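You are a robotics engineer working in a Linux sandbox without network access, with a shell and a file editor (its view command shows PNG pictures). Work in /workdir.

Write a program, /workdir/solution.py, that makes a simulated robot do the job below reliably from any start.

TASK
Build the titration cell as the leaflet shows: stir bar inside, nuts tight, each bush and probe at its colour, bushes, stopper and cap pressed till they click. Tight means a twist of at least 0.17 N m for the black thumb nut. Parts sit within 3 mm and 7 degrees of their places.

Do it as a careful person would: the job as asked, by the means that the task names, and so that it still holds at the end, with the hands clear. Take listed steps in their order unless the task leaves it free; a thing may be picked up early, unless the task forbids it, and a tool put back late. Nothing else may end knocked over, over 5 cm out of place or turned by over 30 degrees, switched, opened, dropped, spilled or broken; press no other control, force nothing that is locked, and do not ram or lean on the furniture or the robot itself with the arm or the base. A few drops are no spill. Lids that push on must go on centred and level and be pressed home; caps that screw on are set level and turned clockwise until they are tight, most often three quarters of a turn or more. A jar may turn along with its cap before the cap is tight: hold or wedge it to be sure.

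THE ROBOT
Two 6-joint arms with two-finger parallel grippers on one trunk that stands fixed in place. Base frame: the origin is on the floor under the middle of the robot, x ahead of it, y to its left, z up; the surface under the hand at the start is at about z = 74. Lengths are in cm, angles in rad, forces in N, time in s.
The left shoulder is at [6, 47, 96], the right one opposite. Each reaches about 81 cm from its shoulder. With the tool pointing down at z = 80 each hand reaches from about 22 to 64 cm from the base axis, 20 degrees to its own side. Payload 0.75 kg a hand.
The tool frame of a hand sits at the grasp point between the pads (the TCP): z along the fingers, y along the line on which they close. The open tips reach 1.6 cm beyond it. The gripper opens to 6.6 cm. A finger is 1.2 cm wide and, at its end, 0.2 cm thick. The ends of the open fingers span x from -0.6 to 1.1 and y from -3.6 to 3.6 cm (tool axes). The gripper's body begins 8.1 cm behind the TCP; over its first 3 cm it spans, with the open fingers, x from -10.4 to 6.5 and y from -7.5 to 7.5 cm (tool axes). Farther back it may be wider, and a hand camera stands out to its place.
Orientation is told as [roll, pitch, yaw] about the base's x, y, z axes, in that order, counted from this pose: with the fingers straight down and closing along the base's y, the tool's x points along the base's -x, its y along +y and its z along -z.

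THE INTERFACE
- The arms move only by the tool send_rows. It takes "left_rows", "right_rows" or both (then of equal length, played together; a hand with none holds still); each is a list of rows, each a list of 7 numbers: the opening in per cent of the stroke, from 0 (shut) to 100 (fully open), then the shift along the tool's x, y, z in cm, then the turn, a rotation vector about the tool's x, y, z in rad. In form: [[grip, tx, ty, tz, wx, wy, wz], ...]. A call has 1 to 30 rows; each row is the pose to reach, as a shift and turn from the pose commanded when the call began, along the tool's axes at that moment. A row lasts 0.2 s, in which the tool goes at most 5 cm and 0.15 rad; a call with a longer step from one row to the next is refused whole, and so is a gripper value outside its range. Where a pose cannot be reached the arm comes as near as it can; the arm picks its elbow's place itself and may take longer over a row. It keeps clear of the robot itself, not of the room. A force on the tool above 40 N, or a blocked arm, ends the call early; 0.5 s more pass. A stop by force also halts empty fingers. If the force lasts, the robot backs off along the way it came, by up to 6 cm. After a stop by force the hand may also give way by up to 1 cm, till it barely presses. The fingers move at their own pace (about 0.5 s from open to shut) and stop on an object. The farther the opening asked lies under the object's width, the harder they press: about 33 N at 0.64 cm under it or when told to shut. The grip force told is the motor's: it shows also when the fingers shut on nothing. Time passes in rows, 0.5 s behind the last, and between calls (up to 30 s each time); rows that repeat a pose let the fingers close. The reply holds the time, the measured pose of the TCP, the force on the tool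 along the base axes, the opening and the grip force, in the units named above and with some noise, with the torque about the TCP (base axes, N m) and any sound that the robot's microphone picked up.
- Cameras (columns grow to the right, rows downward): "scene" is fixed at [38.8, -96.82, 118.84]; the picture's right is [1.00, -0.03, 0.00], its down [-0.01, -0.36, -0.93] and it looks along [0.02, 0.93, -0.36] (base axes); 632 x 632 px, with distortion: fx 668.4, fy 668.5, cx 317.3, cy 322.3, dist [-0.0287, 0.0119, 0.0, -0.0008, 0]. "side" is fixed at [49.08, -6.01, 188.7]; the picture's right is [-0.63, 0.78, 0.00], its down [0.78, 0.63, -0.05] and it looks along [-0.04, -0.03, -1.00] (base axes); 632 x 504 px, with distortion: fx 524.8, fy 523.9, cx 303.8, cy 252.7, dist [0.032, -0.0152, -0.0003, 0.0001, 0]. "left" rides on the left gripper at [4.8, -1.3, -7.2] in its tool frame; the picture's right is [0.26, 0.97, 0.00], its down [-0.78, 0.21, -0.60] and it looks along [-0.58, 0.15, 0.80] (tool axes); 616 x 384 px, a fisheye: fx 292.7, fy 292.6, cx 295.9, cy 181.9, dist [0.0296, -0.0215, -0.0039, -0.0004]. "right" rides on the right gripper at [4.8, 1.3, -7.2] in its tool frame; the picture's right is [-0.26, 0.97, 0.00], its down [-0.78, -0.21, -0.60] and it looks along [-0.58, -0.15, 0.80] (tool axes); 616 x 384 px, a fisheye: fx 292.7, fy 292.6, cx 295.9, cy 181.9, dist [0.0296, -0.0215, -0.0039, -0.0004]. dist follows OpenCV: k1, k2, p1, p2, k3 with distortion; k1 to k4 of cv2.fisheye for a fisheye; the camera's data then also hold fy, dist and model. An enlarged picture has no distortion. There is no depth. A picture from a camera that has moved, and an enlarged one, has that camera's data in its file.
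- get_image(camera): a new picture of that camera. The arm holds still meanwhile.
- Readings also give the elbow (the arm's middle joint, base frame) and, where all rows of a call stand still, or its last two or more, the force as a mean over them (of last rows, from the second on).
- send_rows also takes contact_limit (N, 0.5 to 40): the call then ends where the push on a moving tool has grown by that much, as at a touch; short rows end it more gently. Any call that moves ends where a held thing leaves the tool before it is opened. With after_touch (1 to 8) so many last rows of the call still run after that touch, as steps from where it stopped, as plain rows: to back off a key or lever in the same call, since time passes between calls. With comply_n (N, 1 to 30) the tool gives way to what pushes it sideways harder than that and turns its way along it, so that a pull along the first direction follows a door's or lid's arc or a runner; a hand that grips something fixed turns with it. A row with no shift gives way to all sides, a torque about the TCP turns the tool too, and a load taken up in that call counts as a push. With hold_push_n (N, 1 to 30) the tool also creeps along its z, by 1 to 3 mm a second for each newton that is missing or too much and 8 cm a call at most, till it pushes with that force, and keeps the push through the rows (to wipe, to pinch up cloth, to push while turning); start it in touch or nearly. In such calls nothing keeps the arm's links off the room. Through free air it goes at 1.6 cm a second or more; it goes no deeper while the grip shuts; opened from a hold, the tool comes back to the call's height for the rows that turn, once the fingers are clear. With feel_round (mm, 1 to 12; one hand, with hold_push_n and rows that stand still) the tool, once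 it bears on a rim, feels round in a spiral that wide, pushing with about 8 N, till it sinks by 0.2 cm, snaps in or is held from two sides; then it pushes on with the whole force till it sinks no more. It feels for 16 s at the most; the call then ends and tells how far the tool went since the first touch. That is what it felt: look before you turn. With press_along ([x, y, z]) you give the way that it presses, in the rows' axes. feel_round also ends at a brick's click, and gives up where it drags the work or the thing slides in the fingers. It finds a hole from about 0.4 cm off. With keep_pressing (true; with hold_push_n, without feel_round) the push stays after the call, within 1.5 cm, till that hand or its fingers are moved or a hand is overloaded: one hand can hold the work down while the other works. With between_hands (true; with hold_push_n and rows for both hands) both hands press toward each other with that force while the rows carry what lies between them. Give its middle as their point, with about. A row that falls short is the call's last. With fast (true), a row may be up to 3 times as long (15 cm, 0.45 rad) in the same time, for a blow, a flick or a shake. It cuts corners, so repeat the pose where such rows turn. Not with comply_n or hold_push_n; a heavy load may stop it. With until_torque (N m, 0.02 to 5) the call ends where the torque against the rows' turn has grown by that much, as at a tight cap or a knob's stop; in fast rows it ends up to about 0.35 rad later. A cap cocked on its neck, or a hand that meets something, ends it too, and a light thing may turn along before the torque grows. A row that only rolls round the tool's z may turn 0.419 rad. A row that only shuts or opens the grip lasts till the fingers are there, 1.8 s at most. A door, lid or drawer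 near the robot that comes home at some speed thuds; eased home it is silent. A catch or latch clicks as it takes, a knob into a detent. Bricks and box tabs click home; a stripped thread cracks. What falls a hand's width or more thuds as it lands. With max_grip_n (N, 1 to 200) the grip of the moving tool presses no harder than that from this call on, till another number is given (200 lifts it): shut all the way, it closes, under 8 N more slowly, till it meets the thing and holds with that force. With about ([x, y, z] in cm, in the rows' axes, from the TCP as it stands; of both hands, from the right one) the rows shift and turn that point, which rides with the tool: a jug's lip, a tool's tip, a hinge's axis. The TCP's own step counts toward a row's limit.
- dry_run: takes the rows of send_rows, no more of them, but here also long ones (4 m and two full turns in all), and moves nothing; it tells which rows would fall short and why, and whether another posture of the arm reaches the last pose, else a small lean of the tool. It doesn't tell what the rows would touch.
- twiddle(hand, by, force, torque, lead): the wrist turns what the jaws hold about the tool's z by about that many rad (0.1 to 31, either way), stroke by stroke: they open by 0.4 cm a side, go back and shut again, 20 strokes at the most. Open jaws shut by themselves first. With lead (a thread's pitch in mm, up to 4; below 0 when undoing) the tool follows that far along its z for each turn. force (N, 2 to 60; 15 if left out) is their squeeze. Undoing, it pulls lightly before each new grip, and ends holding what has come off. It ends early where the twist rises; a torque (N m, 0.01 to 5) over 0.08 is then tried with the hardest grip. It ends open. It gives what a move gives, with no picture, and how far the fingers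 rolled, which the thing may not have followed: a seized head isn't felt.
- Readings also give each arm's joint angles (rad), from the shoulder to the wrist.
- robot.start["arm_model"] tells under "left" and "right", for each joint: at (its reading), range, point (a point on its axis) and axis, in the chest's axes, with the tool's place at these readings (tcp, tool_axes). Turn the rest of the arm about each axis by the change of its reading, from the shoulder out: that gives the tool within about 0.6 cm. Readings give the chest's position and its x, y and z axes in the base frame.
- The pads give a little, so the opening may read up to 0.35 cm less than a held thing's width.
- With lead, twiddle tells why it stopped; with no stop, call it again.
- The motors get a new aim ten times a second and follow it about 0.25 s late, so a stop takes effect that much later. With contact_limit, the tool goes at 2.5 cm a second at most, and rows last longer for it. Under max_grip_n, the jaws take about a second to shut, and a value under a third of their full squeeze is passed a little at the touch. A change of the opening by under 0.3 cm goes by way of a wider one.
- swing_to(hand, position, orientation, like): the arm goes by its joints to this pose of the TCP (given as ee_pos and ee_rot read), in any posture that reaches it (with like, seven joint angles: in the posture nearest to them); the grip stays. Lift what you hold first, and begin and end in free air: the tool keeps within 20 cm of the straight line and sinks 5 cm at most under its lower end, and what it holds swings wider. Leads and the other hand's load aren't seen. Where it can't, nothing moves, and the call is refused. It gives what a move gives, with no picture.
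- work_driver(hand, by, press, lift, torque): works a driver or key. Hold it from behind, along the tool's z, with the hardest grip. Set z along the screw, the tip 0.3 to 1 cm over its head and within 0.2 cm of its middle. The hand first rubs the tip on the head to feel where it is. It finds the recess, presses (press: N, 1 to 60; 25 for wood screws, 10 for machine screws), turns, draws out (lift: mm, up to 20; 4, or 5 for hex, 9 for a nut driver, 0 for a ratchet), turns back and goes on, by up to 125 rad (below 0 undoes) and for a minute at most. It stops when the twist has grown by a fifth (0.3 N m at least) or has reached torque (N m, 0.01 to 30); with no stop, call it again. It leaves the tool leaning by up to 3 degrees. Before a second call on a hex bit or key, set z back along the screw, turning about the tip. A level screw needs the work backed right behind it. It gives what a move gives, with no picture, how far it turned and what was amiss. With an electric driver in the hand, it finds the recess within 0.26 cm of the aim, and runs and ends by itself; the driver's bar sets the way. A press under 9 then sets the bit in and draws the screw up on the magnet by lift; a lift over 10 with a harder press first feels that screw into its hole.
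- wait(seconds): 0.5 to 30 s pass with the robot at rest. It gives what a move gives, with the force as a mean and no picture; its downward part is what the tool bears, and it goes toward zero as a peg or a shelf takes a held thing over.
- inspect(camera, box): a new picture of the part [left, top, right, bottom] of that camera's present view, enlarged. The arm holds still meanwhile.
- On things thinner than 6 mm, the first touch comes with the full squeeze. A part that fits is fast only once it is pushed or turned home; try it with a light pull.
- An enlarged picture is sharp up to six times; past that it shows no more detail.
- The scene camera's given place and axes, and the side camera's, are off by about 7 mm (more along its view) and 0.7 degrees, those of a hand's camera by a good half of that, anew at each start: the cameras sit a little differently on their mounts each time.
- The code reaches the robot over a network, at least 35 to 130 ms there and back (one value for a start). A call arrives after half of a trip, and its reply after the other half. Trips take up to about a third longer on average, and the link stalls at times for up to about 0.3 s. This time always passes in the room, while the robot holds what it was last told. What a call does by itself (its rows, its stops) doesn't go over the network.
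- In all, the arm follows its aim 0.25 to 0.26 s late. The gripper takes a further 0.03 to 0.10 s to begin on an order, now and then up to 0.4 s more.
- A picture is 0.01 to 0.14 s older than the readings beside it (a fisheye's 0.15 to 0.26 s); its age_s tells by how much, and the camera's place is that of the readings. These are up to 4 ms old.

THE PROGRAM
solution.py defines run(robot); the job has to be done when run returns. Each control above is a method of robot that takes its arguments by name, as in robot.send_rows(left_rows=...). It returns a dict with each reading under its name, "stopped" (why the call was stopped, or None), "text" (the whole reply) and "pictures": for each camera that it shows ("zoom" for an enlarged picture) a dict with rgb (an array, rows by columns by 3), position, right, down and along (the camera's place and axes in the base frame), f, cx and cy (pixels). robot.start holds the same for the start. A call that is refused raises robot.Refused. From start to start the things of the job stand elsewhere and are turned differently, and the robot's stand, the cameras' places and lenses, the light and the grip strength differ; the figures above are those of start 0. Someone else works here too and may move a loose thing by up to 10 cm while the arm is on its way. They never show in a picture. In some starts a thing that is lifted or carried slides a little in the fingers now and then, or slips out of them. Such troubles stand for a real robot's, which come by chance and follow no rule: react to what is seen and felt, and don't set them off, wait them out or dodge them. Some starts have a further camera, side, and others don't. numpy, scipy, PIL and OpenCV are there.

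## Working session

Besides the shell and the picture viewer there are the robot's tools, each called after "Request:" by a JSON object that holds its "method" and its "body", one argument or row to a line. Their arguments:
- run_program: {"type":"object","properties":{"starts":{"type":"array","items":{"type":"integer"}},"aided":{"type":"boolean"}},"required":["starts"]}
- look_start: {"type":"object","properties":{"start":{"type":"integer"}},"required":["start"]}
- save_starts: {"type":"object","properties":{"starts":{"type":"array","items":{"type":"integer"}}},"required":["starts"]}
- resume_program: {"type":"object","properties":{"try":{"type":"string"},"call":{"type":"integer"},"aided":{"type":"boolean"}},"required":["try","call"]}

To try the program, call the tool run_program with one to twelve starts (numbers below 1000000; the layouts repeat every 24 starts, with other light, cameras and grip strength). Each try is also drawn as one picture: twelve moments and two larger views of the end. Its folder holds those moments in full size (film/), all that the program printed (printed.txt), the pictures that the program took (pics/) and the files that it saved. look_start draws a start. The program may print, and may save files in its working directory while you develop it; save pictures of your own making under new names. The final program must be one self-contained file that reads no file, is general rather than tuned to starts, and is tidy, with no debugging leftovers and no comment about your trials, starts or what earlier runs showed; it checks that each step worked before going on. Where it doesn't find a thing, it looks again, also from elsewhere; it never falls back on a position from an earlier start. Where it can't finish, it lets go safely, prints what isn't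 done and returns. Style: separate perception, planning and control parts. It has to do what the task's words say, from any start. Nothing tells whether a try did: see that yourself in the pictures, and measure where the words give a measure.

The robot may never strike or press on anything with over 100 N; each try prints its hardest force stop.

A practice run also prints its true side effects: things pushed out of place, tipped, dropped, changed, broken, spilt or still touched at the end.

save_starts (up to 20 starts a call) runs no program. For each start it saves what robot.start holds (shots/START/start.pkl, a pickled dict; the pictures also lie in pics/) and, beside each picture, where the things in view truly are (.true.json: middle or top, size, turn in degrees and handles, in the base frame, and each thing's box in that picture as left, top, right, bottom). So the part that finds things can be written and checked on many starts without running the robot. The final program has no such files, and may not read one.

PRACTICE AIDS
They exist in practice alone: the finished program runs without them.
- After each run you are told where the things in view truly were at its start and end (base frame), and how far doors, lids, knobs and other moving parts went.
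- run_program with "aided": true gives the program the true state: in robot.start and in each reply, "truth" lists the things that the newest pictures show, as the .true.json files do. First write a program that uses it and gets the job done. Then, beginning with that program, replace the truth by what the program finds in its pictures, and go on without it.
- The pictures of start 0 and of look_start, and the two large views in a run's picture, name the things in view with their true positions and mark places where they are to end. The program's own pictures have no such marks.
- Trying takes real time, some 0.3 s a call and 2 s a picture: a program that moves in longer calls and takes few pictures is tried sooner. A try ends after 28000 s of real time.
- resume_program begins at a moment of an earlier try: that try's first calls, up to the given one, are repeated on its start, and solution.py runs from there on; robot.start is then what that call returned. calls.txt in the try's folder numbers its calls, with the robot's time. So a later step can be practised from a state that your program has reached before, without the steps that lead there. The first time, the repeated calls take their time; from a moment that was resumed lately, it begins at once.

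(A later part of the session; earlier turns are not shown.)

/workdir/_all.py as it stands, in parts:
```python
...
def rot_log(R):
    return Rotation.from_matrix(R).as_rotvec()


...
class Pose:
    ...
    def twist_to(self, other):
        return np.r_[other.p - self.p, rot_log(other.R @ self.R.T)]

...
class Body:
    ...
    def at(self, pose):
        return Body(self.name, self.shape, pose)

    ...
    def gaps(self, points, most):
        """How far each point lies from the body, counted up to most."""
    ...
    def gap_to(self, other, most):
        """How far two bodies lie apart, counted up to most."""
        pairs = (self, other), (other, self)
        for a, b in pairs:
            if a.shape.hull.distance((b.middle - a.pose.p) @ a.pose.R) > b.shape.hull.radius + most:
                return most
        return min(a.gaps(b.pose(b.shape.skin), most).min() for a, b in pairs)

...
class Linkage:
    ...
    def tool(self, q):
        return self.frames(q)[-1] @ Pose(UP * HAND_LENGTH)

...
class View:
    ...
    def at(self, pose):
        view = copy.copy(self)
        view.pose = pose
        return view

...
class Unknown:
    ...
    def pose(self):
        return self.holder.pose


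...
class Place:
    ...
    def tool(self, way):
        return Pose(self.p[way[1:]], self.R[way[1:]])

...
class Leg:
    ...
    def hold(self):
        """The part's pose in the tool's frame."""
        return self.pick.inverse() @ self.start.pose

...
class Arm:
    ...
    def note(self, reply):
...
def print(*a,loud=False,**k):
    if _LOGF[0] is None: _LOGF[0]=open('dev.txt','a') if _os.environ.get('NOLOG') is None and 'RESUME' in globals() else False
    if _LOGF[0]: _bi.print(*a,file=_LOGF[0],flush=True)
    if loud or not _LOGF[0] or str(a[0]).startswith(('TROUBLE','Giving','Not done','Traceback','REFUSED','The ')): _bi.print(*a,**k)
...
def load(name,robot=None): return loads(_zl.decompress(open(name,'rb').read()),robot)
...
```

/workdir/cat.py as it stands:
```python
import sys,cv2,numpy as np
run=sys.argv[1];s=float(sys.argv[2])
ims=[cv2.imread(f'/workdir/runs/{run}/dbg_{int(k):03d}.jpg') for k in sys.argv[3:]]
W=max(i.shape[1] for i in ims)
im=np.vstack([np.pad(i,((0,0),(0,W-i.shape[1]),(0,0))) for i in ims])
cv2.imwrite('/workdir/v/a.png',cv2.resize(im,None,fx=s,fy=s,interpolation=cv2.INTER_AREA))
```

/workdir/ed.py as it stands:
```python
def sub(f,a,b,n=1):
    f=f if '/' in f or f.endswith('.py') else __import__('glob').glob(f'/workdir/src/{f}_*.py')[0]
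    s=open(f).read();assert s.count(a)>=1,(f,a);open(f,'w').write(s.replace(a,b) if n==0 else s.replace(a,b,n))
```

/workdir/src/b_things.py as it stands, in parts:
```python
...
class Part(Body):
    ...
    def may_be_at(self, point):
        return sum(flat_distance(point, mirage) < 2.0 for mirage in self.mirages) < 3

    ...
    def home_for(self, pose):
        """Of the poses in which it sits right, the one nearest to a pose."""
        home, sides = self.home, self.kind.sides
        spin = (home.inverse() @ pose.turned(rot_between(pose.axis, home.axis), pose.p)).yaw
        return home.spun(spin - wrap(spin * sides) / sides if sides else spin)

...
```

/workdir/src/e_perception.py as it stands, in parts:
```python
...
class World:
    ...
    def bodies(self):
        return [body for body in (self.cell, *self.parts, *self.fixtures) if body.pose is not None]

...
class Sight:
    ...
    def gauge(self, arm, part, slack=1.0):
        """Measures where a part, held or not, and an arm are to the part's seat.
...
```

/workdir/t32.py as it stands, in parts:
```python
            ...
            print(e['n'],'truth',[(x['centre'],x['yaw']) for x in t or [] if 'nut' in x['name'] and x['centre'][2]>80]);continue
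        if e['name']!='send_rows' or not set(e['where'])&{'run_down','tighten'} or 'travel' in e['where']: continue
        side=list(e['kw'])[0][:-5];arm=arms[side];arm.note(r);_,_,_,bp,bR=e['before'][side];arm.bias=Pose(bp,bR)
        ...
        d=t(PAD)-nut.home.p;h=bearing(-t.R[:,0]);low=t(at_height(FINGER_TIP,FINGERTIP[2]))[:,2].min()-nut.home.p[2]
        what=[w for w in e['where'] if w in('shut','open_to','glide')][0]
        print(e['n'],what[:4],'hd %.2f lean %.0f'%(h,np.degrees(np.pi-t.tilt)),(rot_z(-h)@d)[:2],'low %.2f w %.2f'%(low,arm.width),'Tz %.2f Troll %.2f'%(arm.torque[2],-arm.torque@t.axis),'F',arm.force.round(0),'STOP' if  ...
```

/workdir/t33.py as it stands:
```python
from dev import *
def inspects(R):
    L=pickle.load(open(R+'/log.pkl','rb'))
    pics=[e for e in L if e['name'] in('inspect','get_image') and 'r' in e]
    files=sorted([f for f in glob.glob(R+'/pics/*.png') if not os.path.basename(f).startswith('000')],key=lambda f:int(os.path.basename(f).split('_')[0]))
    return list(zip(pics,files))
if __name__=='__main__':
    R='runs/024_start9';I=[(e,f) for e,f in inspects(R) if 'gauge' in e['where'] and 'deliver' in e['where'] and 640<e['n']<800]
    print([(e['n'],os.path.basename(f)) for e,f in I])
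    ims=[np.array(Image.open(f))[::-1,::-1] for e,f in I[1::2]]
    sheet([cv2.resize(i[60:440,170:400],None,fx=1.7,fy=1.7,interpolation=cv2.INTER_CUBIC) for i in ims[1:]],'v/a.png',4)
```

```bash
cd /workdir; python3 - <<'E'
from ed import sub
sub('e','''                free = (mark[0] < world.rear and part.may_be_at(mark)
                        and all(body.gaps(mark[None], 1.0)[0] > 0.0 for body in world.bodies))
''','''                free = part.may_be_at(mark) and all(body.gaps(mark[None], 1.0)[0] > 0.0 for body in world.bodies)
''')
sub('e','''    @property
    def rear(self):
        """The x at which the room for the job ends; the leaflet stands there."""
        return self.cell.pose.p[0] + 12.0

''','')
sub('f','limit = np.maximum(self.world.rear, p[:, :1] + 1.0)','limit = np.maximum(self.world.cell.pose.p[0] + 12.0, p[:, :1] + 1.0)')
E
sed -i 's/\[:150\])/[:330])/; s/^    print(.*/    print(" ".join(x for x in out if x).replace("REFUSED swing_to it found no way there; nothing moved","R!").replace("TROUBLE","!!").replace("(the readings are from after the stop); the commanded pose is now the measured one","").replace("the force on the tool passed its limit at","F"))/' lg.py; python3 lg.py 025_start1 025_start8 025_start11
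```

```text
## 025_start1
cell 0.78 [56.88 -5.45 74. ] [58] | sb L20+R35 | sb R35 matches [(0.62, (0.74), array([58.9, -4.2, 78.3])), (0.6, (0.54), array([51.8, -1.3, 77.9]))] found stir bar (array([58.87, -4.16, 78.33]), 1.57) [110] | l L48 [143] | ltn L42 TEXT 153 ["left hand out of reach, approached as far as the arm can: row 5 (row 5: the arm can't take that pose from this posture; short by 1.7 cm and 0.035 rad)"] at z0.63 T0 STOP 335 send_rows stopped in row 6 (left hand): F 40 N (the readings !! stopped in row 6 (left hand): F 40 N  STOP 359 send_rows stopped in row 6 (left hand): F 40 N (the readings !! stopped in row 6 (left hand): F 40 N  twists left 11 0.0477464829275686 [0.14 0.08 0.17] [0. 0.16 0.09 0.21 0.39] [404] | rtn L20+R28 | rtn R28 at z0.51 T0 twists right 19 0.5076784692634959 [0.24 0.18 0.2 0.18 0.18 0.17 0.2 0.19 0.22 0.18 0.19 0.21 0.18 0.21 0.19] [-0.09 0.25 0.26] [543] | ob L48 R! R! S [577] | bb L20+R42 | bb R42 S [634] | gb R42 S [660] | yb R35 S [690] | rb R28 S [717] | s R35 S [747] | op R42 [778] | bp R42 [813] | gp R35 pop@835 S [843] | yp R35 [876] | rp R28 [907] | c R42 g54:0.64 pop@933 !! the cap does not go into its seat S pop@948 !! the cap does not go into its seat S pop@951 g56:0.65 S !! the cap does not go into its seat pop@978 !! the cap does not go into its seat S pop@992 S !! the cap does not go into its seat !! the cap does not go into its seat !! the cap does not go into its seat pop@1036 !! the cap does not go into its seat S !! the cap does not go into its seat pop@1059 !! the cap does not go into its seat S Giving up: the cap does not go into its seat R! Not done: the cap is not in place end 1071 t=2329 20:03:47
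## 025_start8
cell 0.74 [ 46.77 -10.86 74. ] [59] | sb R10 matches [(0.67, (0.86), array([48.7, -9. , 78.3])), (0.62, (0.28), array([42.1, -6.2, 77.9]))] found stir bar (array([48.72, -8.99, 78.33]), 1.57) [84] | l L48 R! R! [116] | ltn R35 at z0.63 T0 STOP 262 send_rows stopped in row 7 (right hand): F 40 N (the reading !! stopped in row 7 (right hand): F 40 N  STOP 286 send_rows stopped in row 7 (right hand): F 40 N (the reading !! stopped in row 7 (right hand): F 40 N  STOP 316 send_rows stopped in row 7 (right hand): F 40 N (the reading !! stopped in row 7 (right hand): F 40 N  STOP 343 send_rows stopped in row 7 (right hand): F 40 N (the reading !! stopped in row 7 (right hand): F 40 N  twists right 19 0.08594366926962348 [0.18 0.15 0.2 ] [0.12 0.13 0.08 0.1 0.14 0.15 0.19 0.28 0.24] [404] | rtn L10+R28 | rtn R28 at z0.51 T0 twists right 27 0.517382624408512 [0.1 0.1 0.13 0.11 0.02 0.1 0.09 0.11 0.1 0.14 0.12] [0.24 0.14 0.1 0.12 0.23 0.25] [540] | ob R20 S [564] | bb L20+R28 | bb R28 S [614] | gb R10 S [639] | yb R28 S [675] | rb R20 S [703] | s R20 S [730] | op R28 [760] | bp R28 [794] | gp R28 [826] | yp R20 [854] | rp R20 pop@876 S [882] | c R35 TEXT 885 ["right hand out of reach, approached as far as the arm can: row 7 (row 7: the arm can't take that pose from this posture; short by 1.6 cm and 0.035 rad)"] s54:0.00 !! the cap is not where it was matches [(0.96, (0.76), array([ 35. , -32.6, 74.9])), (0.72, (0.79), array([ 35. , -32.5, 75.1])), (0.93, (0.79), array([ 35. , -32.6, 74.4]))] found cap (array([ 35.01, -32.56, 74.65]), 0.0) | c R35 R! R! R! R! R! snap, pop@923 S pop@925 at z0.13 T-1 S [945] end 948 t=2128 20:03:47
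## 025_start11
cell 0.83 [47.75 -9.92 74. ] [59] | sb R10 matches [(0.62, (0.87), array([ 48.8, -10.2, 78.3]))] found stir bar (array([ 48.8 , -10.21, 78.33]), 1.57) [88] | l L20+L48 | l L48 [134] | ltn R35 at z0.62 T0 twists right 19 0.617264305001342 [ 0.15 0.17 0.19 0.15 -0.04 0.16 0.13 0.11 0.14 0.14 0.17 0.16 0.16 0.08 0.15 0.13 0. 0.15] [0.33 0.4 ] [266] | rtn R28 at z0.50 T0 twists right 27 0.5043825242771618 [ 0.04 0.06 0.05 0.08 -0.02 0.07 0.13 0.03 0.07 0.06 0.13] [0.25 0.35] [363] | ob R20 !! the orange bush does not go into its seat S [403] | bb L20+R28 | bb R28 S [461] | gb R10 g25:0.67 S [490] | yb R28 S [528] | rb R20 S [553] | s R20 S [584] | op R28 [613] | bp R28 g40:0.64 !! the blue probe does not go into its seat [653] | gp R28 [681] | yp R20 [715] | rp R20 pop@742 S [750] | c R20 snap, pop@773 S [785] end 788 t=1647 20:04:33
```

```bash
cd /workdir; export OMP_NUM_THREADS=1; sed -i "s/{'run_down','tighten'}/{'turn','tighten'}/; s/what=\[w for w in e\['where'\] if w in('shut','open_to','glide')\]\[0\]/what=[w for w in e['where'] if w in('shut','open_to','glide','settle')][0]/" t32.py; python3 t32.py 025_start8 116 245 404 | grep -v "open" | cut -c1-120 | head -75; python3 t32.py 025_start8 116 340 404 | grep -v "open" | cut -c1-120 | tail -32
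```

```text
Traceback (most recent call last):
  File "/workdir/t32.py", line 16, in <module>
    print(e['n'],what[:4],'hd %.2f lean %.0f'%(h,np.degrees(np.pi-t.tilt)),(rot_z(-h)@d)[:2],'low %.2f w %.2f'%(low,arm.width),'Tz %.2f Troll %.2f'%(arm.torque[2],-arm.torque@t.axis),'F',arm.force.round(0),'STOP' if r['stopped'] else '')
                                                                                                                                                                                           ^^^^^^^^^
AttributeError: 'Arm' object has no attribute 'force'
Traceback (most recent call last):
  File "/workdir/t32.py", line 16, in <module>
    print(e['n'],what[:4],'hd %.2f lean %.0f'%(h,np.degrees(np.pi-t.tilt)),(rot_z(-h)@d)[:2],'low %.2f w %.2f'%(low,arm.width),'Tz %.2f Troll %.2f'%(arm.torque[2],-arm.torque@t.axis),'F',arm.force.round(0),'STOP' if r['stopped'] else '')
                                                                                                                                                                                           ^^^^^^^^^
AttributeError: 'Arm' object has no attribute 'force'
```

```bash
cd /workdir; export OMP_NUM_THREADS=1; sed -i "s/arm.force.round(0)/np.round(r[side+'_ft_force']),'g',r[side+'_gripper_force']/" t32.py; python3 t32.py 025_start8 116 236 404 | grep -v "open" | cut -c1-120 | awk 'NR<48 || NR>92'
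```

```text
236 glid hd 1.89 lean 30 [0.08 0.18] low 0.61 w 3.51 Tz -0.15 Troll 0.02 F [-17. -13.  -0.] g 0.1 
237 shut hd 1.89 lean 30 [ 0.03 -0.03] low 0.67 w 2.40 Tz 0.13 Troll 0.01 F [6. 5. 3.] g 3.8 
238 glid hd -0.27 lean 30 [-0.17  0.07] low 0.52 w 2.44 Tz 0.23 Troll 0.06 F [-13. -19.  -1.] g 4.3 
240 glid hd 1.89 lean 30 [0.02 0.1 ] low 0.51 w 3.51 Tz -0.15 Troll 0.01 F [-20. -14.   0.] g 0.1 
241 shut hd 1.89 lean 30 [ 0.03 -0.05] low 0.52 w 2.33 Tz -0.15 Troll 0.09 F [-18. -14.  -0.] g 30.5 
242 glid hd -0.25 lean 30 [-0.02  0.06] low 0.56 w 2.34 Tz 0.34 Troll 0.21 F [-14. -20.  -0.] g 31.0 
244 glid hd 1.89 lean 30 [0.11 0.09] low 0.47 w 3.53 Tz -0.13 Troll 0.02 F [-19. -15.  -0.] g 0.0 
245 shut hd 1.89 lean 30 [ 0.13 -0.04] low 0.49 w 2.34 Tz -0.16 Troll -0.01 F [-16. -12.  -0.] g 31.2 
246 glid hd -0.26 lean 30 [0.02 0.08] low 0.53 w 2.35 Tz 0.23 Troll 0.10 F [-13. -19.  -1.] g 30.6 
248 glid hd 1.89 lean 30 [0.05 0.11] low 0.49 w 3.52 Tz -0.12 Troll 0.02 F [-19. -15.  -1.] g 0.0 
249 shut hd 1.89 lean 30 [ 0.05 -0.02] low 0.50 w 2.39 Tz 0.02 Troll 0.09 F [-13.  -9.   1.] g 31.4 
250 glid hd -0.26 lean 30 [-0.09  0.06] low 0.53 w 2.39 Tz 0.28 Troll 0.10 F [-14. -19.  -2.] g 30.7 
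252 glid hd 1.89 lean 30 [0.06 0.11] low 0.48 w 3.55 Tz -0.10 Troll 0.05 F [-19. -14.  -1.] g 0.1 
253 shut hd 1.89 lean 30 [ 0.07 -0.05] low 0.50 w 2.34 Tz -0.13 Troll 0.04 F [-18. -14.  -1.] g 31.1 
254 glid hd -0.27 lean 30 [0.12 0.07] low 0.52 w 2.33 Tz 0.28 Troll 0.13 F [-12. -19.  -1.] g 31.0 
256 glid hd 1.88 lean 30 [0.05 0.04] low 0.46 w 3.55 Tz -0.11 Troll 0.04 F [-20. -15.  -1.] g 0.1 
257 shut hd 1.88 lean 30 [ 0.08 -0.05] low 0.45 w 2.36 Tz 0.03 Troll 0.01 F [-8. -6.  0.] g 31.2 
258 glid hd -0.26 lean 30 [-0.13  0.06] low 0.51 w 2.35 Tz 0.27 Troll 0.13 F [-12. -18.  -1.] g 31.2 
260 glid hd 1.88 lean 30 [0.07 0.08] low 0.54 w 3.44 Tz -0.11 Troll 0.02 F [-14.  -9.  -0.] g 0.0 
261 shut hd 1.89 lean 30 [ 0.1  -0.05] low 0.55 w 2.38 Tz -0.13 Troll -0.01 F [-17. -13.  -1.] g 30.8 
262 glid hd 1.30 lean 31 [ 0.77 -0.03] low 0.57 w 2.29 Tz -0.07 Troll 0.04 F [-8. -8. -2.] g 30.7 STOP
269 truth [([49.4, -2.2, 85.7], -37.0)]
270 truth [([49.4, -2.2, 85.7], -37.0)]
271 glid hd 1.89 lean 30 [-0.02 -0.06] low 2.00 w 3.47 Tz 0.11 Troll 0.02 F [14. 11. -1.] g 0.1 
272 sett hd 1.89 lean 30 [-0.02  0.02] low 0.59 w 3.47 Tz 0.15 Troll 0.01 F [14. 10.  0.] g 0.1 
273 shut hd 1.88 lean 30 [0.02 0.  ] low 0.61 w 2.44 Tz 0.05 Troll -0.02 F [4. 3. 0.] g 5.4 
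274 glid hd -0.28 lean 30 [-0.06  0.02] low 0.68 w 2.45 Tz 0.15 Troll 0.01 F [-14. -19.   0.] g 4.5 
276 glid hd 1.88 lean 30 [0.09 0.06] low 0.59 w 3.50 Tz -0.11 Troll 0.05 F [-16. -11.  -0.] g 0.0 
277 shut hd 1.89 lean 30 [ 0.11 -0.01] low 0.60 w 2.47 Tz 0.01 Troll 0.00 F [-3. -2.  2.] g 5.4 
278 glid hd -0.28 lean 31 [0.03 0.01] low 0.58 w 2.42 Tz 0.18 Troll 0.07 F [-12. -20.  -0.] g 5.8 
280 glid hd 1.88 lean 30 [0.11 0.13] low 0.49 w 3.53 Tz -0.13 Troll 0.03 F [-19. -15.  -1.] g 0.1 
281 shut hd 1.89 lean 30 [0.09 0.02] low 0.27 w 2.46 Tz -0.17 Troll -0.03 F [-18. -13.  -0.] g 6.4 
282 glid hd -0.28 lean 30 [0.07 0.01] low 0.49 w 2.43 Tz 0.20 Troll 0.06 F [-13. -18.  -2.] g 5.8 
284 glid hd 1.89 lean 30 [0.17 0.15] low 0.45 w 3.51 Tz -0.17 Troll -0.03 F [-19. -14.  -1.] g 0.0 
285 shut hd 1.89 lean 30 [0.14 0.01] low 0.46 w 2.37 Tz -0.15 Troll 0.07 F [-18. -13.   0.] g 30.5 
286 glid hd 1.29 lean 31 [ 0.69 -0.02] low 0.48 w 2.28 Tz -0.14 Troll -0.06 F [-8. -6. -2.] g 31.0 STOP
293 truth [([49.4, -2.2, 85.7], -37.0)]
294 truth [([49.4, -2.2, 85.7], -37.0)]
295 glid hd 1.88 lean 30 [-0.08 -0.04] low 1.66 w 3.47 Tz 0.13 Troll -0.00 F [24. 18. -2.] g 0.1 
296 sett hd 1.88 lean 30 [-0.06 -0.04] low 0.90 w 3.47 Tz 0.11 Troll 0.01 F [9. 7. 2.] g 0.1 
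297 sett hd 1.89 lean 30 [-0.01 -0.01] low 0.86 w 3.47 Tz 0.13 Troll -0.02 F [11.  9.  2.] g 0.1 
298 sett hd 1.88 lean 30 [-0.08 -0.08] low 0.58 w 3.47 Tz 0.12 Troll -0.03 F [13.  9.  1.] g 0.0 
299 shut hd 1.87 lean 30 [-0.04 -0.03] low 0.69 w 2.45 Tz 0.11 Troll -0.04 F [14. 10.  4.] g 4.0 
300 glid hd -0.27 lean 30 [-0.15 -0.  ] low 0.59 w 2.41 Tz 0.21 Troll 0.07 F [-13. -19.  -0.] g 5.9 
302 glid hd 1.88 lean 30 [0.15 0.12] low 0.64 w 3.50 Tz -0.15 Troll -0.02 F [-19. -14.  -1.] g 0.1 
303 shut hd 1.89 lean 30 [ 0.16 -0.  ] low 0.64 w 2.46 Tz 0.01 Troll 0.03 F [-10.  -7.   0.] g 4.1 
304 glid hd -0.28 lean 30 [ 0.1  -0.01] low 0.55 w 2.45 Tz 0.19 Troll 0.04 F [-11. -19.  -0.] g 5.6 
373 glid hd 1.88 lean 30 [0.07 0.02] low 0.45 w 3.45 Tz -0.13 Troll 0.03 F [-20. -15.  -1.] g 0.1 
374 shut hd 1.88 lean 30 [ 0.08 -0.01] low 0.47 w 2.38 Tz -0.01 Troll 0.02 F [-9. -8.  0.] g 31.2 
375 glid hd -0.27 lean 30 [0.04 0.01] low 0.51 w 2.38 Tz 0.26 Troll 0.10 F [-12. -20.  -1.] g 30.6 
377 glid hd 1.88 lean 30 [0.06 0.08] low 0.51 w 3.49 Tz -0.12 Troll 0.03 F [-20. -15.  -0.] g 0.1 
378 shut hd 1.88 lean 30 [ 0.08 -0.  ] low 0.52 w 2.36 Tz -0.06 Troll -0.01 F [-18. -13.   1.] g 30.7 
379 glid hd -0.26 lean 30 [0.03 0.01] low 0.55 w 2.36 Tz 0.28 Troll 0.11 F [-12. -18.   1.] g 31.4 
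381 glid hd 1.88 lean 30 [-0.02  0.01] low 0.40 w 3.48 Tz -0.16 Troll -0.01 F [-20. -14.  -1.] g 0.0 
382 shut hd 1.88 lean 30 [ 0.03 -0.01] low 0.38 w 2.37 Tz -0.09 Troll 0.02 F [-12.  -8.  -1.] g 30.8 
383 glid hd -0.25 lean 30 [-0.1   0.03] low 0.48 w 2.36 Tz 0.32 Troll 0.15 F [-12. -19.  -2.] g 31.3 
385 glid hd 1.88 lean 30 [-0.   0.1] low 0.44 w 3.46 Tz -0.11 Troll 0.06 F [-20. -14.   0.] g 0.0 
386 shut hd 1.89 lean 30 [ 0.04 -0.01] low 0.46 w 2.40 Tz -0.17 Troll -0.01 F [-18. -13.   1.] g 31.6 
387 glid hd -0.25 lean 30 [-0.08  0.01] low 0.52 w 2.40 Tz 0.33 Troll 0.16 F [-13. -20.  -0.] g 31.2 
389 glid hd 1.88 lean 30 [0.06 0.05] low 0.45 w 3.52 Tz -0.07 Troll 0.03 F [-12.  -9.   1.] g 0.0 
390 shut hd 1.88 lean 30 [0.07 0.02] low 0.48 w 2.38 Tz 0.15 Troll -0.01 F [-2. -1.  2.] g 30.9 
391 glid hd -0.26 lean 30 [0.05 0.03] low 0.51 w 2.39 Tz 0.37 Troll 0.15 F [-13. -20.  -0.] g 31.0 
393 glid hd 1.88 lean 30 [-0.01  0.05] low 0.47 w 3.49 Tz -0.15 Troll -0.01 F [-18. -14.  -1.] g 0.1 
394 shut hd 1.88 lean 30 [0.02 0.  ] low 0.47 w 2.38 Tz -0.03 Troll 0.03 F [-4. -4.  1.] g 30.6 
395 glid hd -0.25 lean 30 [-0.02  0.03] low 0.50 w 2.38 Tz 0.46 Troll 0.25 F [-13. -18.  -0.] g 30.7 
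397 glid hd 1.88 lean 30 [-0.07 -0.  ] low 0.41 w 3.48 Tz -0.14 Troll -0.01 F [-19. -16.  -0.] g 0.0 
398 shut hd 1.88 lean 30 [-0.06 -0.01] low 0.41 w 2.40 Tz -0.05 Troll -0.03 F [-3. -2.  1.] g 31.2 
399 glid hd -0.26 lean 30 [0.02 0.03] low 0.48 w 2.41 Tz 0.42 Troll 0.23 F [-13. -19.  -0.] g 30.9 
401 glid hd 1.88 lean 30 [0.   0.02] low 0.40 w 3.50 Tz -0.12 Troll 0.03 F [-20. -14.   0.] g 0.0 
402 glid hd 1.87 lean 29 [-0.15  0.06] low 2.56 w 3.50 Tz -0.10 Troll 0.02 F [-5. -3. -4.] g 0.1 
403 truth [([49.4, -2.2, 85.7], -45.0)]
404 truth [([49.4, -2.2, 85.7], -45.0)]
```

```bash
cd /workdir; export OMP_NUM_THREADS=1; awk '/leg cap/{f=1} f' runs/025_start1/dev.txt | cut -c1-150 | head -48; python3 cat.py 025_start1 0.8 54 55
```

```text
leg cap [('right', 42, np.float64(3.9))]
  spot#53 cap 0.92
   grip 2.1 [-0.183  0.33  -0.016 -0.028 -0.023  0.013]
  gauge#54 cap [0.64 0.81 0.78 0.84]
  HEARD 933 pop send_rows ['enter', 'track', 'send', '__call__']
  enter h 1.00 [-0.35  0.41 -0.65 -0.3  -0.  ] F [5.  4.8 7.2] T [-0.05  0.33  0.09] w 2.1
  enter h 1.01 [-0.44  0.15 -0.41  0.62  0.  ] F [ 4.8  2.7 10.6] T [-0.01  0.38  0.08] w 2.1
  enter h 0.86 [-0.46 -0.22 -1.36  1.02 -0.  ] F [ 5.4  3.5 11.8] T [0.01 0.14 0.06] w 2.1
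TROUBLE the cap does not go into its seat
  HEARD 937 snap send_rows ['glide', 'track', 'send', '__call__']
  gauge#55 cap [0.95 0.82 0.79 0.86]
  enter h 0.80 [-0.12  0.56  0.45 -0.73 -0.  ] F [-13.7  -8.7   3.8] T [ 0.14 -0.17 -0.09] w 2.1
  HEARD 948 pop send_rows ['glide', 'track', 'send', '__call__']
  enter h 0.69 [-0.27 -0.14 -0.61  0.19 -0.  ] F [ 2.5  1.7 10. ] T [-0.25  0.28  0.12] w 2.07
  enter h 0.63 [-0.43 -0.35 -1.63  0.38 -0.  ] F [ 5.8  3.  12.3] T [0.01 0.31 0.09] w 2.08
TROUBLE the cap does not go into its seat
  HEARD 950 snap wait ['assemble', 'persist', 'take_stock', '__call__']
  HEARD 951 pop send_rows ['glide', 'track', 'send', '__call__']
  gauge#56 cap [0.97 0.68 0.65 0.72]
  HEARD 956 snap send_rows ['glide', 'track', 'send', '__call__']
  enter h 0.77 [-0.47  0.57  0.06 -0.82 -0.  ] F [-13.2  -8.5   3.9] T [0.11 0.11 0.  ] w 2.07
  enter h 0.75 [-0.54  0.05 -0.64  0.6  -0.  ] F [2.8 0.6 8.2] T [0.   0.34 0.12] w 2.07
  enter h 0.72 [-0.66 -0.14 -1.63  1.11 -0.  ] F [ 8.9  4.5 10.9] T [-0.11  0.25  0.16] w 2.07
TROUBLE the cap does not go into its seat
  gauge#57 cap [0.84 0.88 0.96 0.83]
  enter h 0.83 [-0.37  0.39 -0.4  -0.24 -0.  ] F [-12.2  -5.9   6.5] T [ 0.02 -0.17 -0.12] w 2.07
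  HEARD 978 pop send_rows ['glide', 'track', 'send', '__call__']
  enter h 0.80 [-0.45  0.17 -0.7   0.1  -0.  ] F [-1.7 -2.8  9.3] T [-0.02  0.24  0.23] w 2.07
  enter h 0.81 [-0.66  0.03 -1.03  1.04 -0.  ] F [ 1.2 -1.   9.3] T [-0.02  0.14  0.12] w 2.07
TROUBLE the cap does not go into its seat
  HEARD 980 snap wait ['assemble', 'persist', 'take_stock', '__call__']
  gauge#58 cap [0.78 0.89 0.96 0.85]
  enter h 0.84 [-0.72  0.54 -0.29  0.29 -0.  ] F [-7.  -3.8  5.7] T [-0.07  0.1   0.22] w 2.07
  HEARD 992 pop send_rows ['glide', 'track', 'send', '__call__']
  enter h 0.81 [-0.73  0.34 -0.76  0.59 -0.  ] F [6.8 1.5 6.1] T [-0.05  0.17  0.31] w 2.07
  HEARD 993 snap send_rows ['glide', 'track', 'send', '__call__']
  enter h 0.83 [-0.83  0.25 -1.13  0.95 -0.  ] F [2.4 0.6 9.8] T [-0.02  0.21  0.33] w 2.08
TROUBLE the cap does not go into its seat
  gauge#59 cap [0.94 0.89 0.96 0.84]
  enter h 0.84 [-0.65  0.66  0.51 -0.7  -0.  ] F [-9.7 -7.1  3.9] T [0.1  0.11 0.02] w 2.08
  enter h 0.84 [-0.52  0.19 -0.41  0.61  0.  ] F [ 2.  -0.5  5.3] T [-0.05  0.05  0.16] w 2.06
  enter h 0.81 [-0.64  0.17 -1.39  0.85 -0.  ] F [ 1.6 -1.   7.8] T [0.14 0.24 0.15] w 2.06
TROUBLE the cap does not go into its seat
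  gauge#60 cap [0.96 0.89 0.95 0.85]
  enter h 0.85 [-0.5   0.53 -1.2   0.42 -0.  ] F [-6.5 -4.7  4.1] T [-0.01  0.09  0.23] w 2.06
  enter h 0.85 [-0.46  0.25 -0.54  0.35 -0.  ] F [-9.6 -6.4  5.7] T [0.02 0.12 0.27] w 2.06
  enter h 0.84 [-0.6   0.13 -1.47  0.81 -0.  ] F [3.5 0.5 8.8] T [0.02 0.21 0.32] w 2.07
TROUBLE the cap does not go into its seat
```

View /workdir/v/a.png

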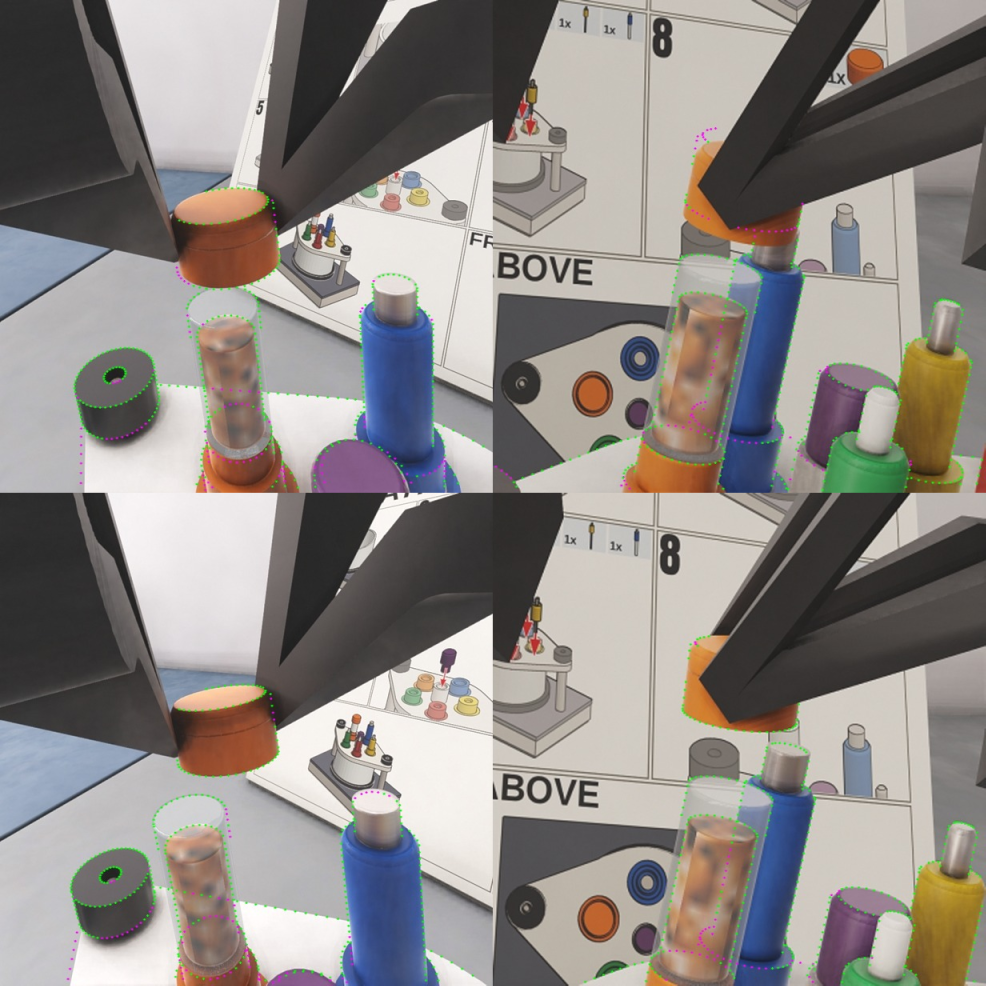

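```bash
cd /workdir; export OMP_NUM_THREADS=1; cat > t36.py <<'E'
# trace after a gauge: python3 t36.py RUN GAUGE [count]
from t33 import *
def regauge(R,k,edit=None):
    n,sight,arm,part,views,slack=load(f'{R}/gauge_{k:03d}.bin')
    F={e['n']:f for e,f in inspects(R)}
    for v,m in zip(views,(n-1,n)): v.rgb=np.array(Image.open(F[m]).convert('RGB'))
    orig=[v.pose for v in views]
    def look(*a): return [v.at(p) for v,p in zip(views,orig)]
    sight.look_at_seat=look
    return n,sight,arm,part,views,slack
_all.PICS=False;_all.SAVE_GAUGE=False
if __name__=='__main__':
    R='runs/'+sys.argv[1];n,sight,arm,part,views,slack=regauge(R,int(sys.argv[2]))
    sight.gauge(arm,part,slack)
    L=pickle.load(open(R+'/log.pkl','rb'))
    print('q',arm.q,'hold',arm.hold.p,rot_log(arm.hold.R))
    for e in L:
        if n<e['n']<=n+int(sys.argv[3]) and 'r' in e and e['name']=='send_rows':
            q0=arm.q;arm.note(e['r']);pose=arm.tool@arm.hold
            others=[b for b in sight.world.bodies if b is not part]
            g=min((arm.bodies()[0].gap_to(b,1.0),b.name) for b in others)
            print(e['n'],[w for w in e['where'] if w not in('send','__call__','track')][-1],part.home_for(pose).twist_to(pose)[:5]*[1,1,1,57,57],'dq',((arm.q-q0)*1e3).round(),'F',np.round(e['r'][arm.side+'_ft_force']),e['r'].get('heard') or '','gap %.2f %s'%g)
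E
python3 t36.py 025_start1 55 11; python3 t36.py 025_start1 57 11
```

```text
Traceback (most recent call last):
  File "/workdir/t36.py", line 11, in <module>
    _all.PICS=False;_all.SAVE_GAUGE=False
    ^^^^
NameError: name '_all' is not defined. Did you mean: 'all'?
Traceback (most recent call last):
  File "/workdir/t36.py", line 11, in <module>
    _all.PICS=False;_all.SAVE_GAUGE=False
    ^^^^
NameError: name '_all' is not defined. Did you mean: 'all'?
```

```bash
cd /workdir; export OMP_NUM_THREADS=1; sed -i 's/^from t33 import \*/from t33 import *\nimport _all/' t36.py; python3 t36.py 025_start1 55 11; python3 t36.py 025_start1 57 11
```

```text
  gauge#1 cap [0.95 0.82 0.79 0.86]
q [ 0.63  0.88  0.76  0.29  0.79 -0.44] hold [1.14 0.04 1.48] [ 0.29 -2.29 -0.1 ]
940 glide [ 0.06 -0.01  1.39  0.02 -0.14] dq [  11.  -80.  217.  108. -220. -108.] F [21. 15. -1.]  gap 0.60 orange probe
941 settle [ 0.26 -0.46  0.88 -0.12  0.29] dq [ -9.   4.   6.  14.   0. -16.] F [-6. -5.  2.]  gap 0.16 orange probe
942 settle [ 0.32 -0.49  0.95  0.33 -0.12] dq [ -8.   0.   3.  50.   1. -65.] F [ 4.  5. -3.]  gap 0.23 orange probe
943 settle [ 0.33 -0.35  1.17  1.09 -0.62] dq [ -6.  -0.   1.  53.  -0. -65.] F [ 8.  6. -1.]  gap 0.40 orange probe
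944 settle [ 0.34 -0.34  1.33  1.72 -0.73] dq [ -7.  -0.   1.  44.   6. -50.] F [ 7.  5. -2.]  gap 0.51 orange probe
945 settle [ 0.05 -0.58  0.8   0.23 -0.04] dq [ -5.   9. -13.  -5.  41. -22.] F [-16. -11.   0.]  gap 0.08 orange probe
946 settle [ 0.1  -0.52  0.82 -0.53  0.34] dq [ -5.  18. -43.  -5.  48. -12.] F [-17. -11.   0.]  gap 0.10 orange probe
947 enter [ 0.12 -0.56  0.8  -0.45  0.73] dq [-1.  2. -4. -3.  4. 11.] F [-14.  -9.   4.]  gap 0.08 orange probe
948 glide [ 0.27  0.14  0.69  0.61 -0.19] dq [  9.   9.  -2.  13. -35.  -4.] F [ 2.  2. 10.] pop gap 0.15 orange probe
949 glide [ 0.43  0.35  0.63  1.63 -0.38] dq [  0.   4.   4.  23. -20. -10.] F [ 6.  3. 12.]  gap 0.16 orange probe
  gauge#1 cap [0.84 0.88 0.96 0.83]
q [ 0.65  0.76  1.09  0.44  0.35 -0.55] hold [1.18 0.06 1.18] [ 0.27 -2.11 -0.11]
970 glide [-0.04  0.27  1.47 -0.03 -0.46] dq [  19.  -22.  113.  242. -134. -241.] F [15. 11. -6.]  gap 0.66 orange probe
971 settle [ 0.38 -0.34  1.37 -0.6  -0.16] dq [ -6.  -0.  -3. -96.   0. 101.] F [-8. -6. -2.]  gap 0.47 orange probe
972 settle [ 0.32 -0.18  1.6   0.08  0.08] dq [ -6.   0.  -5.  94.  17. -94.] F [-3. -0.  0.]  gap 0.70 orange probe
973 settle [ 0.34 -0.32  0.88 -0.28  0.52] dq [ -5.  11.  -1.  40.   9. -47.] F [-6. -3.  4.]  gap 0.08 orange probe
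974 settle [ 0.33 -0.27  1.62  0.04 -0.22] dq [ -6. -10.  -0.  71.  15. -87.] F [ 8.  6. -7.]  gap 0.69 orange probe
975 settle [ 0.27 -0.32  1.49  0.34 -0.  ] dq [ -7.   1.   3.  67.  14. -72.] F [-2. -0.  2.]  gap 0.57 orange probe
976 settle [ 0.32 -0.37  0.95  0.45 -0.05] dq [ -7.  11.   1.  80.  10. -92.] F [-6. -4.  3.]  gap 0.15 orange probe
977 enter [ 0.37 -0.39  0.83  0.4   0.24] dq [ -0.   3.  -4. -18.   2.  22.] F [-12.  -6.   6.]  gap 0.03 orange probe
978 glide [ 0.45 -0.17  0.8   0.7  -0.1 ] dq [  7.   4.  -1.  -3. -21.  12.] F [-2. -3.  9.] pop gap 0.07 orange probe
979 glide [ 0.66 -0.03  0.81  1.03 -1.04] dq [  3.   5.   1.  39. -23. -41.] F [ 1. -1.  9.]  gap 0.11 orange probe
```

```bash
cd /workdir; export OMP_NUM_THREADS=1; cat > t37.py <<'E'
from dev import *
for R in sys.argv[1:]:
    print(R)
    for f in sorted(glob.glob(f'runs/{R}/state_*.bin'))[1:]:
        job=load(f);print(f[-8:-4],*[' '.join('%3d'%x for x in t*1e3)+' |' for a in job.arms for t in a.trim])
E
python3 t37.py 025_start1 025_start11; grep -n "short" runs/025_start1/dev.txt | cut -c1-100
```

```text
025_start1
0110   0   0   0  -1   0   0 |   0   0   0   0  -2   2 |   0   0   0  -2   0   0 |   0   0   0   0   0   0 |
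0143   0  -7   0   0   0   3 |   0   0   0  -1  -7   1 |   0   0   0  -2   0   0 |   0   0   0   0   0   0 |
0404   0  -7   0   1   0  -3 |   0   0   0   2  -2   1 |   0   0   0  -2   0   0 |   0   0   0   0   0   0 |
0543   0  -7   0   0   0  -3 |   0   0   0   2  -2   1 |   0   0   2   0   5   3 |   0   0  -7   0  -3   3 |
0577   0  -7   0   1   0   4 |   0   0   0  -7  -4  -2 |   0   0   2   0   5   3 |   0   0  -7   0  -3   3 |
0634   0  -3   0  -2   2   4 |   0   0   0 -10  -6   1 |   0   0   2   0   2   2 |   0   0  -7   0  -2   0 |
0660   0  -3   0  -2   2   4 |   0   0   0 -10  -6   1 |   0   2   2   2   2   3 |   0   2  -7   0  -2  -3 |
0690   0  -3   0  -2   2   4 |   0   0   0 -10  -6   1 |   0   2   2   0   0  -1 |   0   1  -7  -1  -4   0 |
0717   0  -3   0  -2   2   4 |   0   0   0 -10  -6   1 |   0   2   2   4   2   0 |   0   1  -7   0  -6  -2 |
0747   0  -3   0  -2   2   4 |   0   0   0 -10  -6   1 |   0   4   2   2  -2  -1 |   0   2  -7   1  -3   0 |
0778   0  -3   0  -2   2   4 |   0   0   0 -10  -6   1 |   0   4   2   0  -2   2 |   0   4  -7  -1   0   0 |
0813   0  -3   0  -2   2   4 |   0   0   0 -10  -6   1 |   0   6   2   0   5   3 |   0   4  -7  -1   1   2 |
0843   0  -3   0  -2   2   4 |   0   0   0 -10  -6   1 |   0   2   2   0   1   2 |   0   4  -7   0   1   1 |
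0876   0  -3   0  -2   2   4 |   0   0   0 -10  -6   1 |   0   2   2  -4   2   2 |   0   4  -7   0   2   2 |
0907   0  -3   0  -2   2   4 |   0   0   0 -10  -6   1 |   0   1   2   0   6   1 |   0   4  -7  -1  -5  -1 |
025_start11
0088   0   0   0   0   0   0 |   0   0   0   0   0   0 |   0   0   0   0   0   0 |   0   0   0   0   0   0 |
0134   0  -1   0  -3   1   2 |   0   0   0  -1   1   2 |   0   0   0   0   0   0 |   0   0   0   0   0   0 |
0266   0  -1   0  -3   1   2 |   0   0   0  -1   1   2 |   0   0   4   4   3   2 |   0   0  -1  -2   0  -8 |
0363   0  -1   0  -3   1   2 |   0   0   0  -1   1   2 |   0   0   4   3   4   4 |   0   0  -3  -3   0  -4 |
0403   0  -1   0  -3   1   2 |   0   0   0  -1   1   2 |   0   0   4   2   0   3 |   0   0  -3  -2  -7   0 |
0461   0  -1   0  -3   0  -1 |   0   0   0   2   1   2 |   0   0   4   2  -1   6 |   0   0  -3  -6   0   0 |
0490   0  -1   0  -3   0  -1 |   0   0   0   2   1   2 |   0   0   4   1   1   3 |   0   0  -3  -4   0  -1 |
0528   0  -1   0  -3   0  -1 |   0   0   0   2   1   2 |   0   0   6   3   1  -5 |   0   0  -3   1  -3  -3 |
0553   0  -1   0  -3   0  -1 |   0   0   0   2   1   2 |   0   0   6   2   0  -6 |   0   0  -3   4  -2  -1 |
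0584   0  -1   0  -3   0  -1 |   0   0   0   2   1   2 |   0   2   6   0   0  -3 |   0   1  -3   4   0  -3 |
0613   0  -1   0  -3   0  -1 |   0   0   0   2   1   2 |   0   0   6  -1   0  -2 |   0   1  -3   2  -1  -5 |
0653   0  -1   0  -3   0  -1 |   0   0   0   2   1   2 |   0  -4   6  -1  -2   0 |   0  -1  -3   2  -3  -2 |
0681   0  -1   0  -3   0  -1 |   0   0   0   2   1   2 |   0  -4   6  -1  -2   0 |   0  -1  -3   2   3  -2 |
0715   0  -1   0  -3   0  -1 |   0   0   0   2   1   2 |   0  -4   6   2  -1   2 |   0   0  -3   5   1  -1 |
0750   0  -1   0  -3   0  -1 |   0   0   0   2   1   2 |   0  -4   6   0  -1   4 |   0   0  -3   1   2   0 |
0785   0  -1   0  -3   0  -1 |   0   0   0   2   1   2 |   0   0   6   2   2   2 |   0   0  -3   1   0  -3 |
26:  TEXT 153 ["left hand out of reach, approached as far as the arm can: row 5 (row 5: the arm can'
```

```bash
cd /workdir; export OMP_NUM_THREADS=1; cat > t38.py <<'E'
from dev import *
L=[e for e in pickle.load(open('runs/'+sys.argv[1]+'/log.pkl','rb')) if 'r' in e];side=sys.argv[2]
for e,f in zip(L,L[1:]):
    if int(sys.argv[3])<=e['n']<=int(sys.argv[4]):
        aim,rd=f['before'][side][:2];aim0,rd0=e['before'][side][:2]
        print(e['n'],e['name'][:5],[w for w in e['where'] if w not in('send','__call__','track')][-1][:6],'aim-rd',((aim-rd)*1e3).round(),'daim',((aim-aim0)*1e3).round(),'drd',((rd-rd0)*1e3).round(),np.round(np.array(e['r'][side+'_joint angles'])[2],3))
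E
python3 t38.py 025_start1 right 907 947
```

```text
Traceback (most recent call last):
  File "/workdir/t38.py", line 6, in <module>
    print(e['n'],e['name'][:5],[w for w in e['where'] if w not in('send','__call__','track')][-1][:6],'aim-rd',((aim-rd)*1e3).round(),'daim',((aim-aim0)*1e3).round(),'drd',((rd-rd0)*1e3).round(),np.round(np.array(e['r'][side+'_joint angles'])[2],3))
                                                                                                                                                                                                                     ~~~~~~^^^^^^^^^^^^^^^^^^^^^^
KeyError: 'right_joint angles'
```

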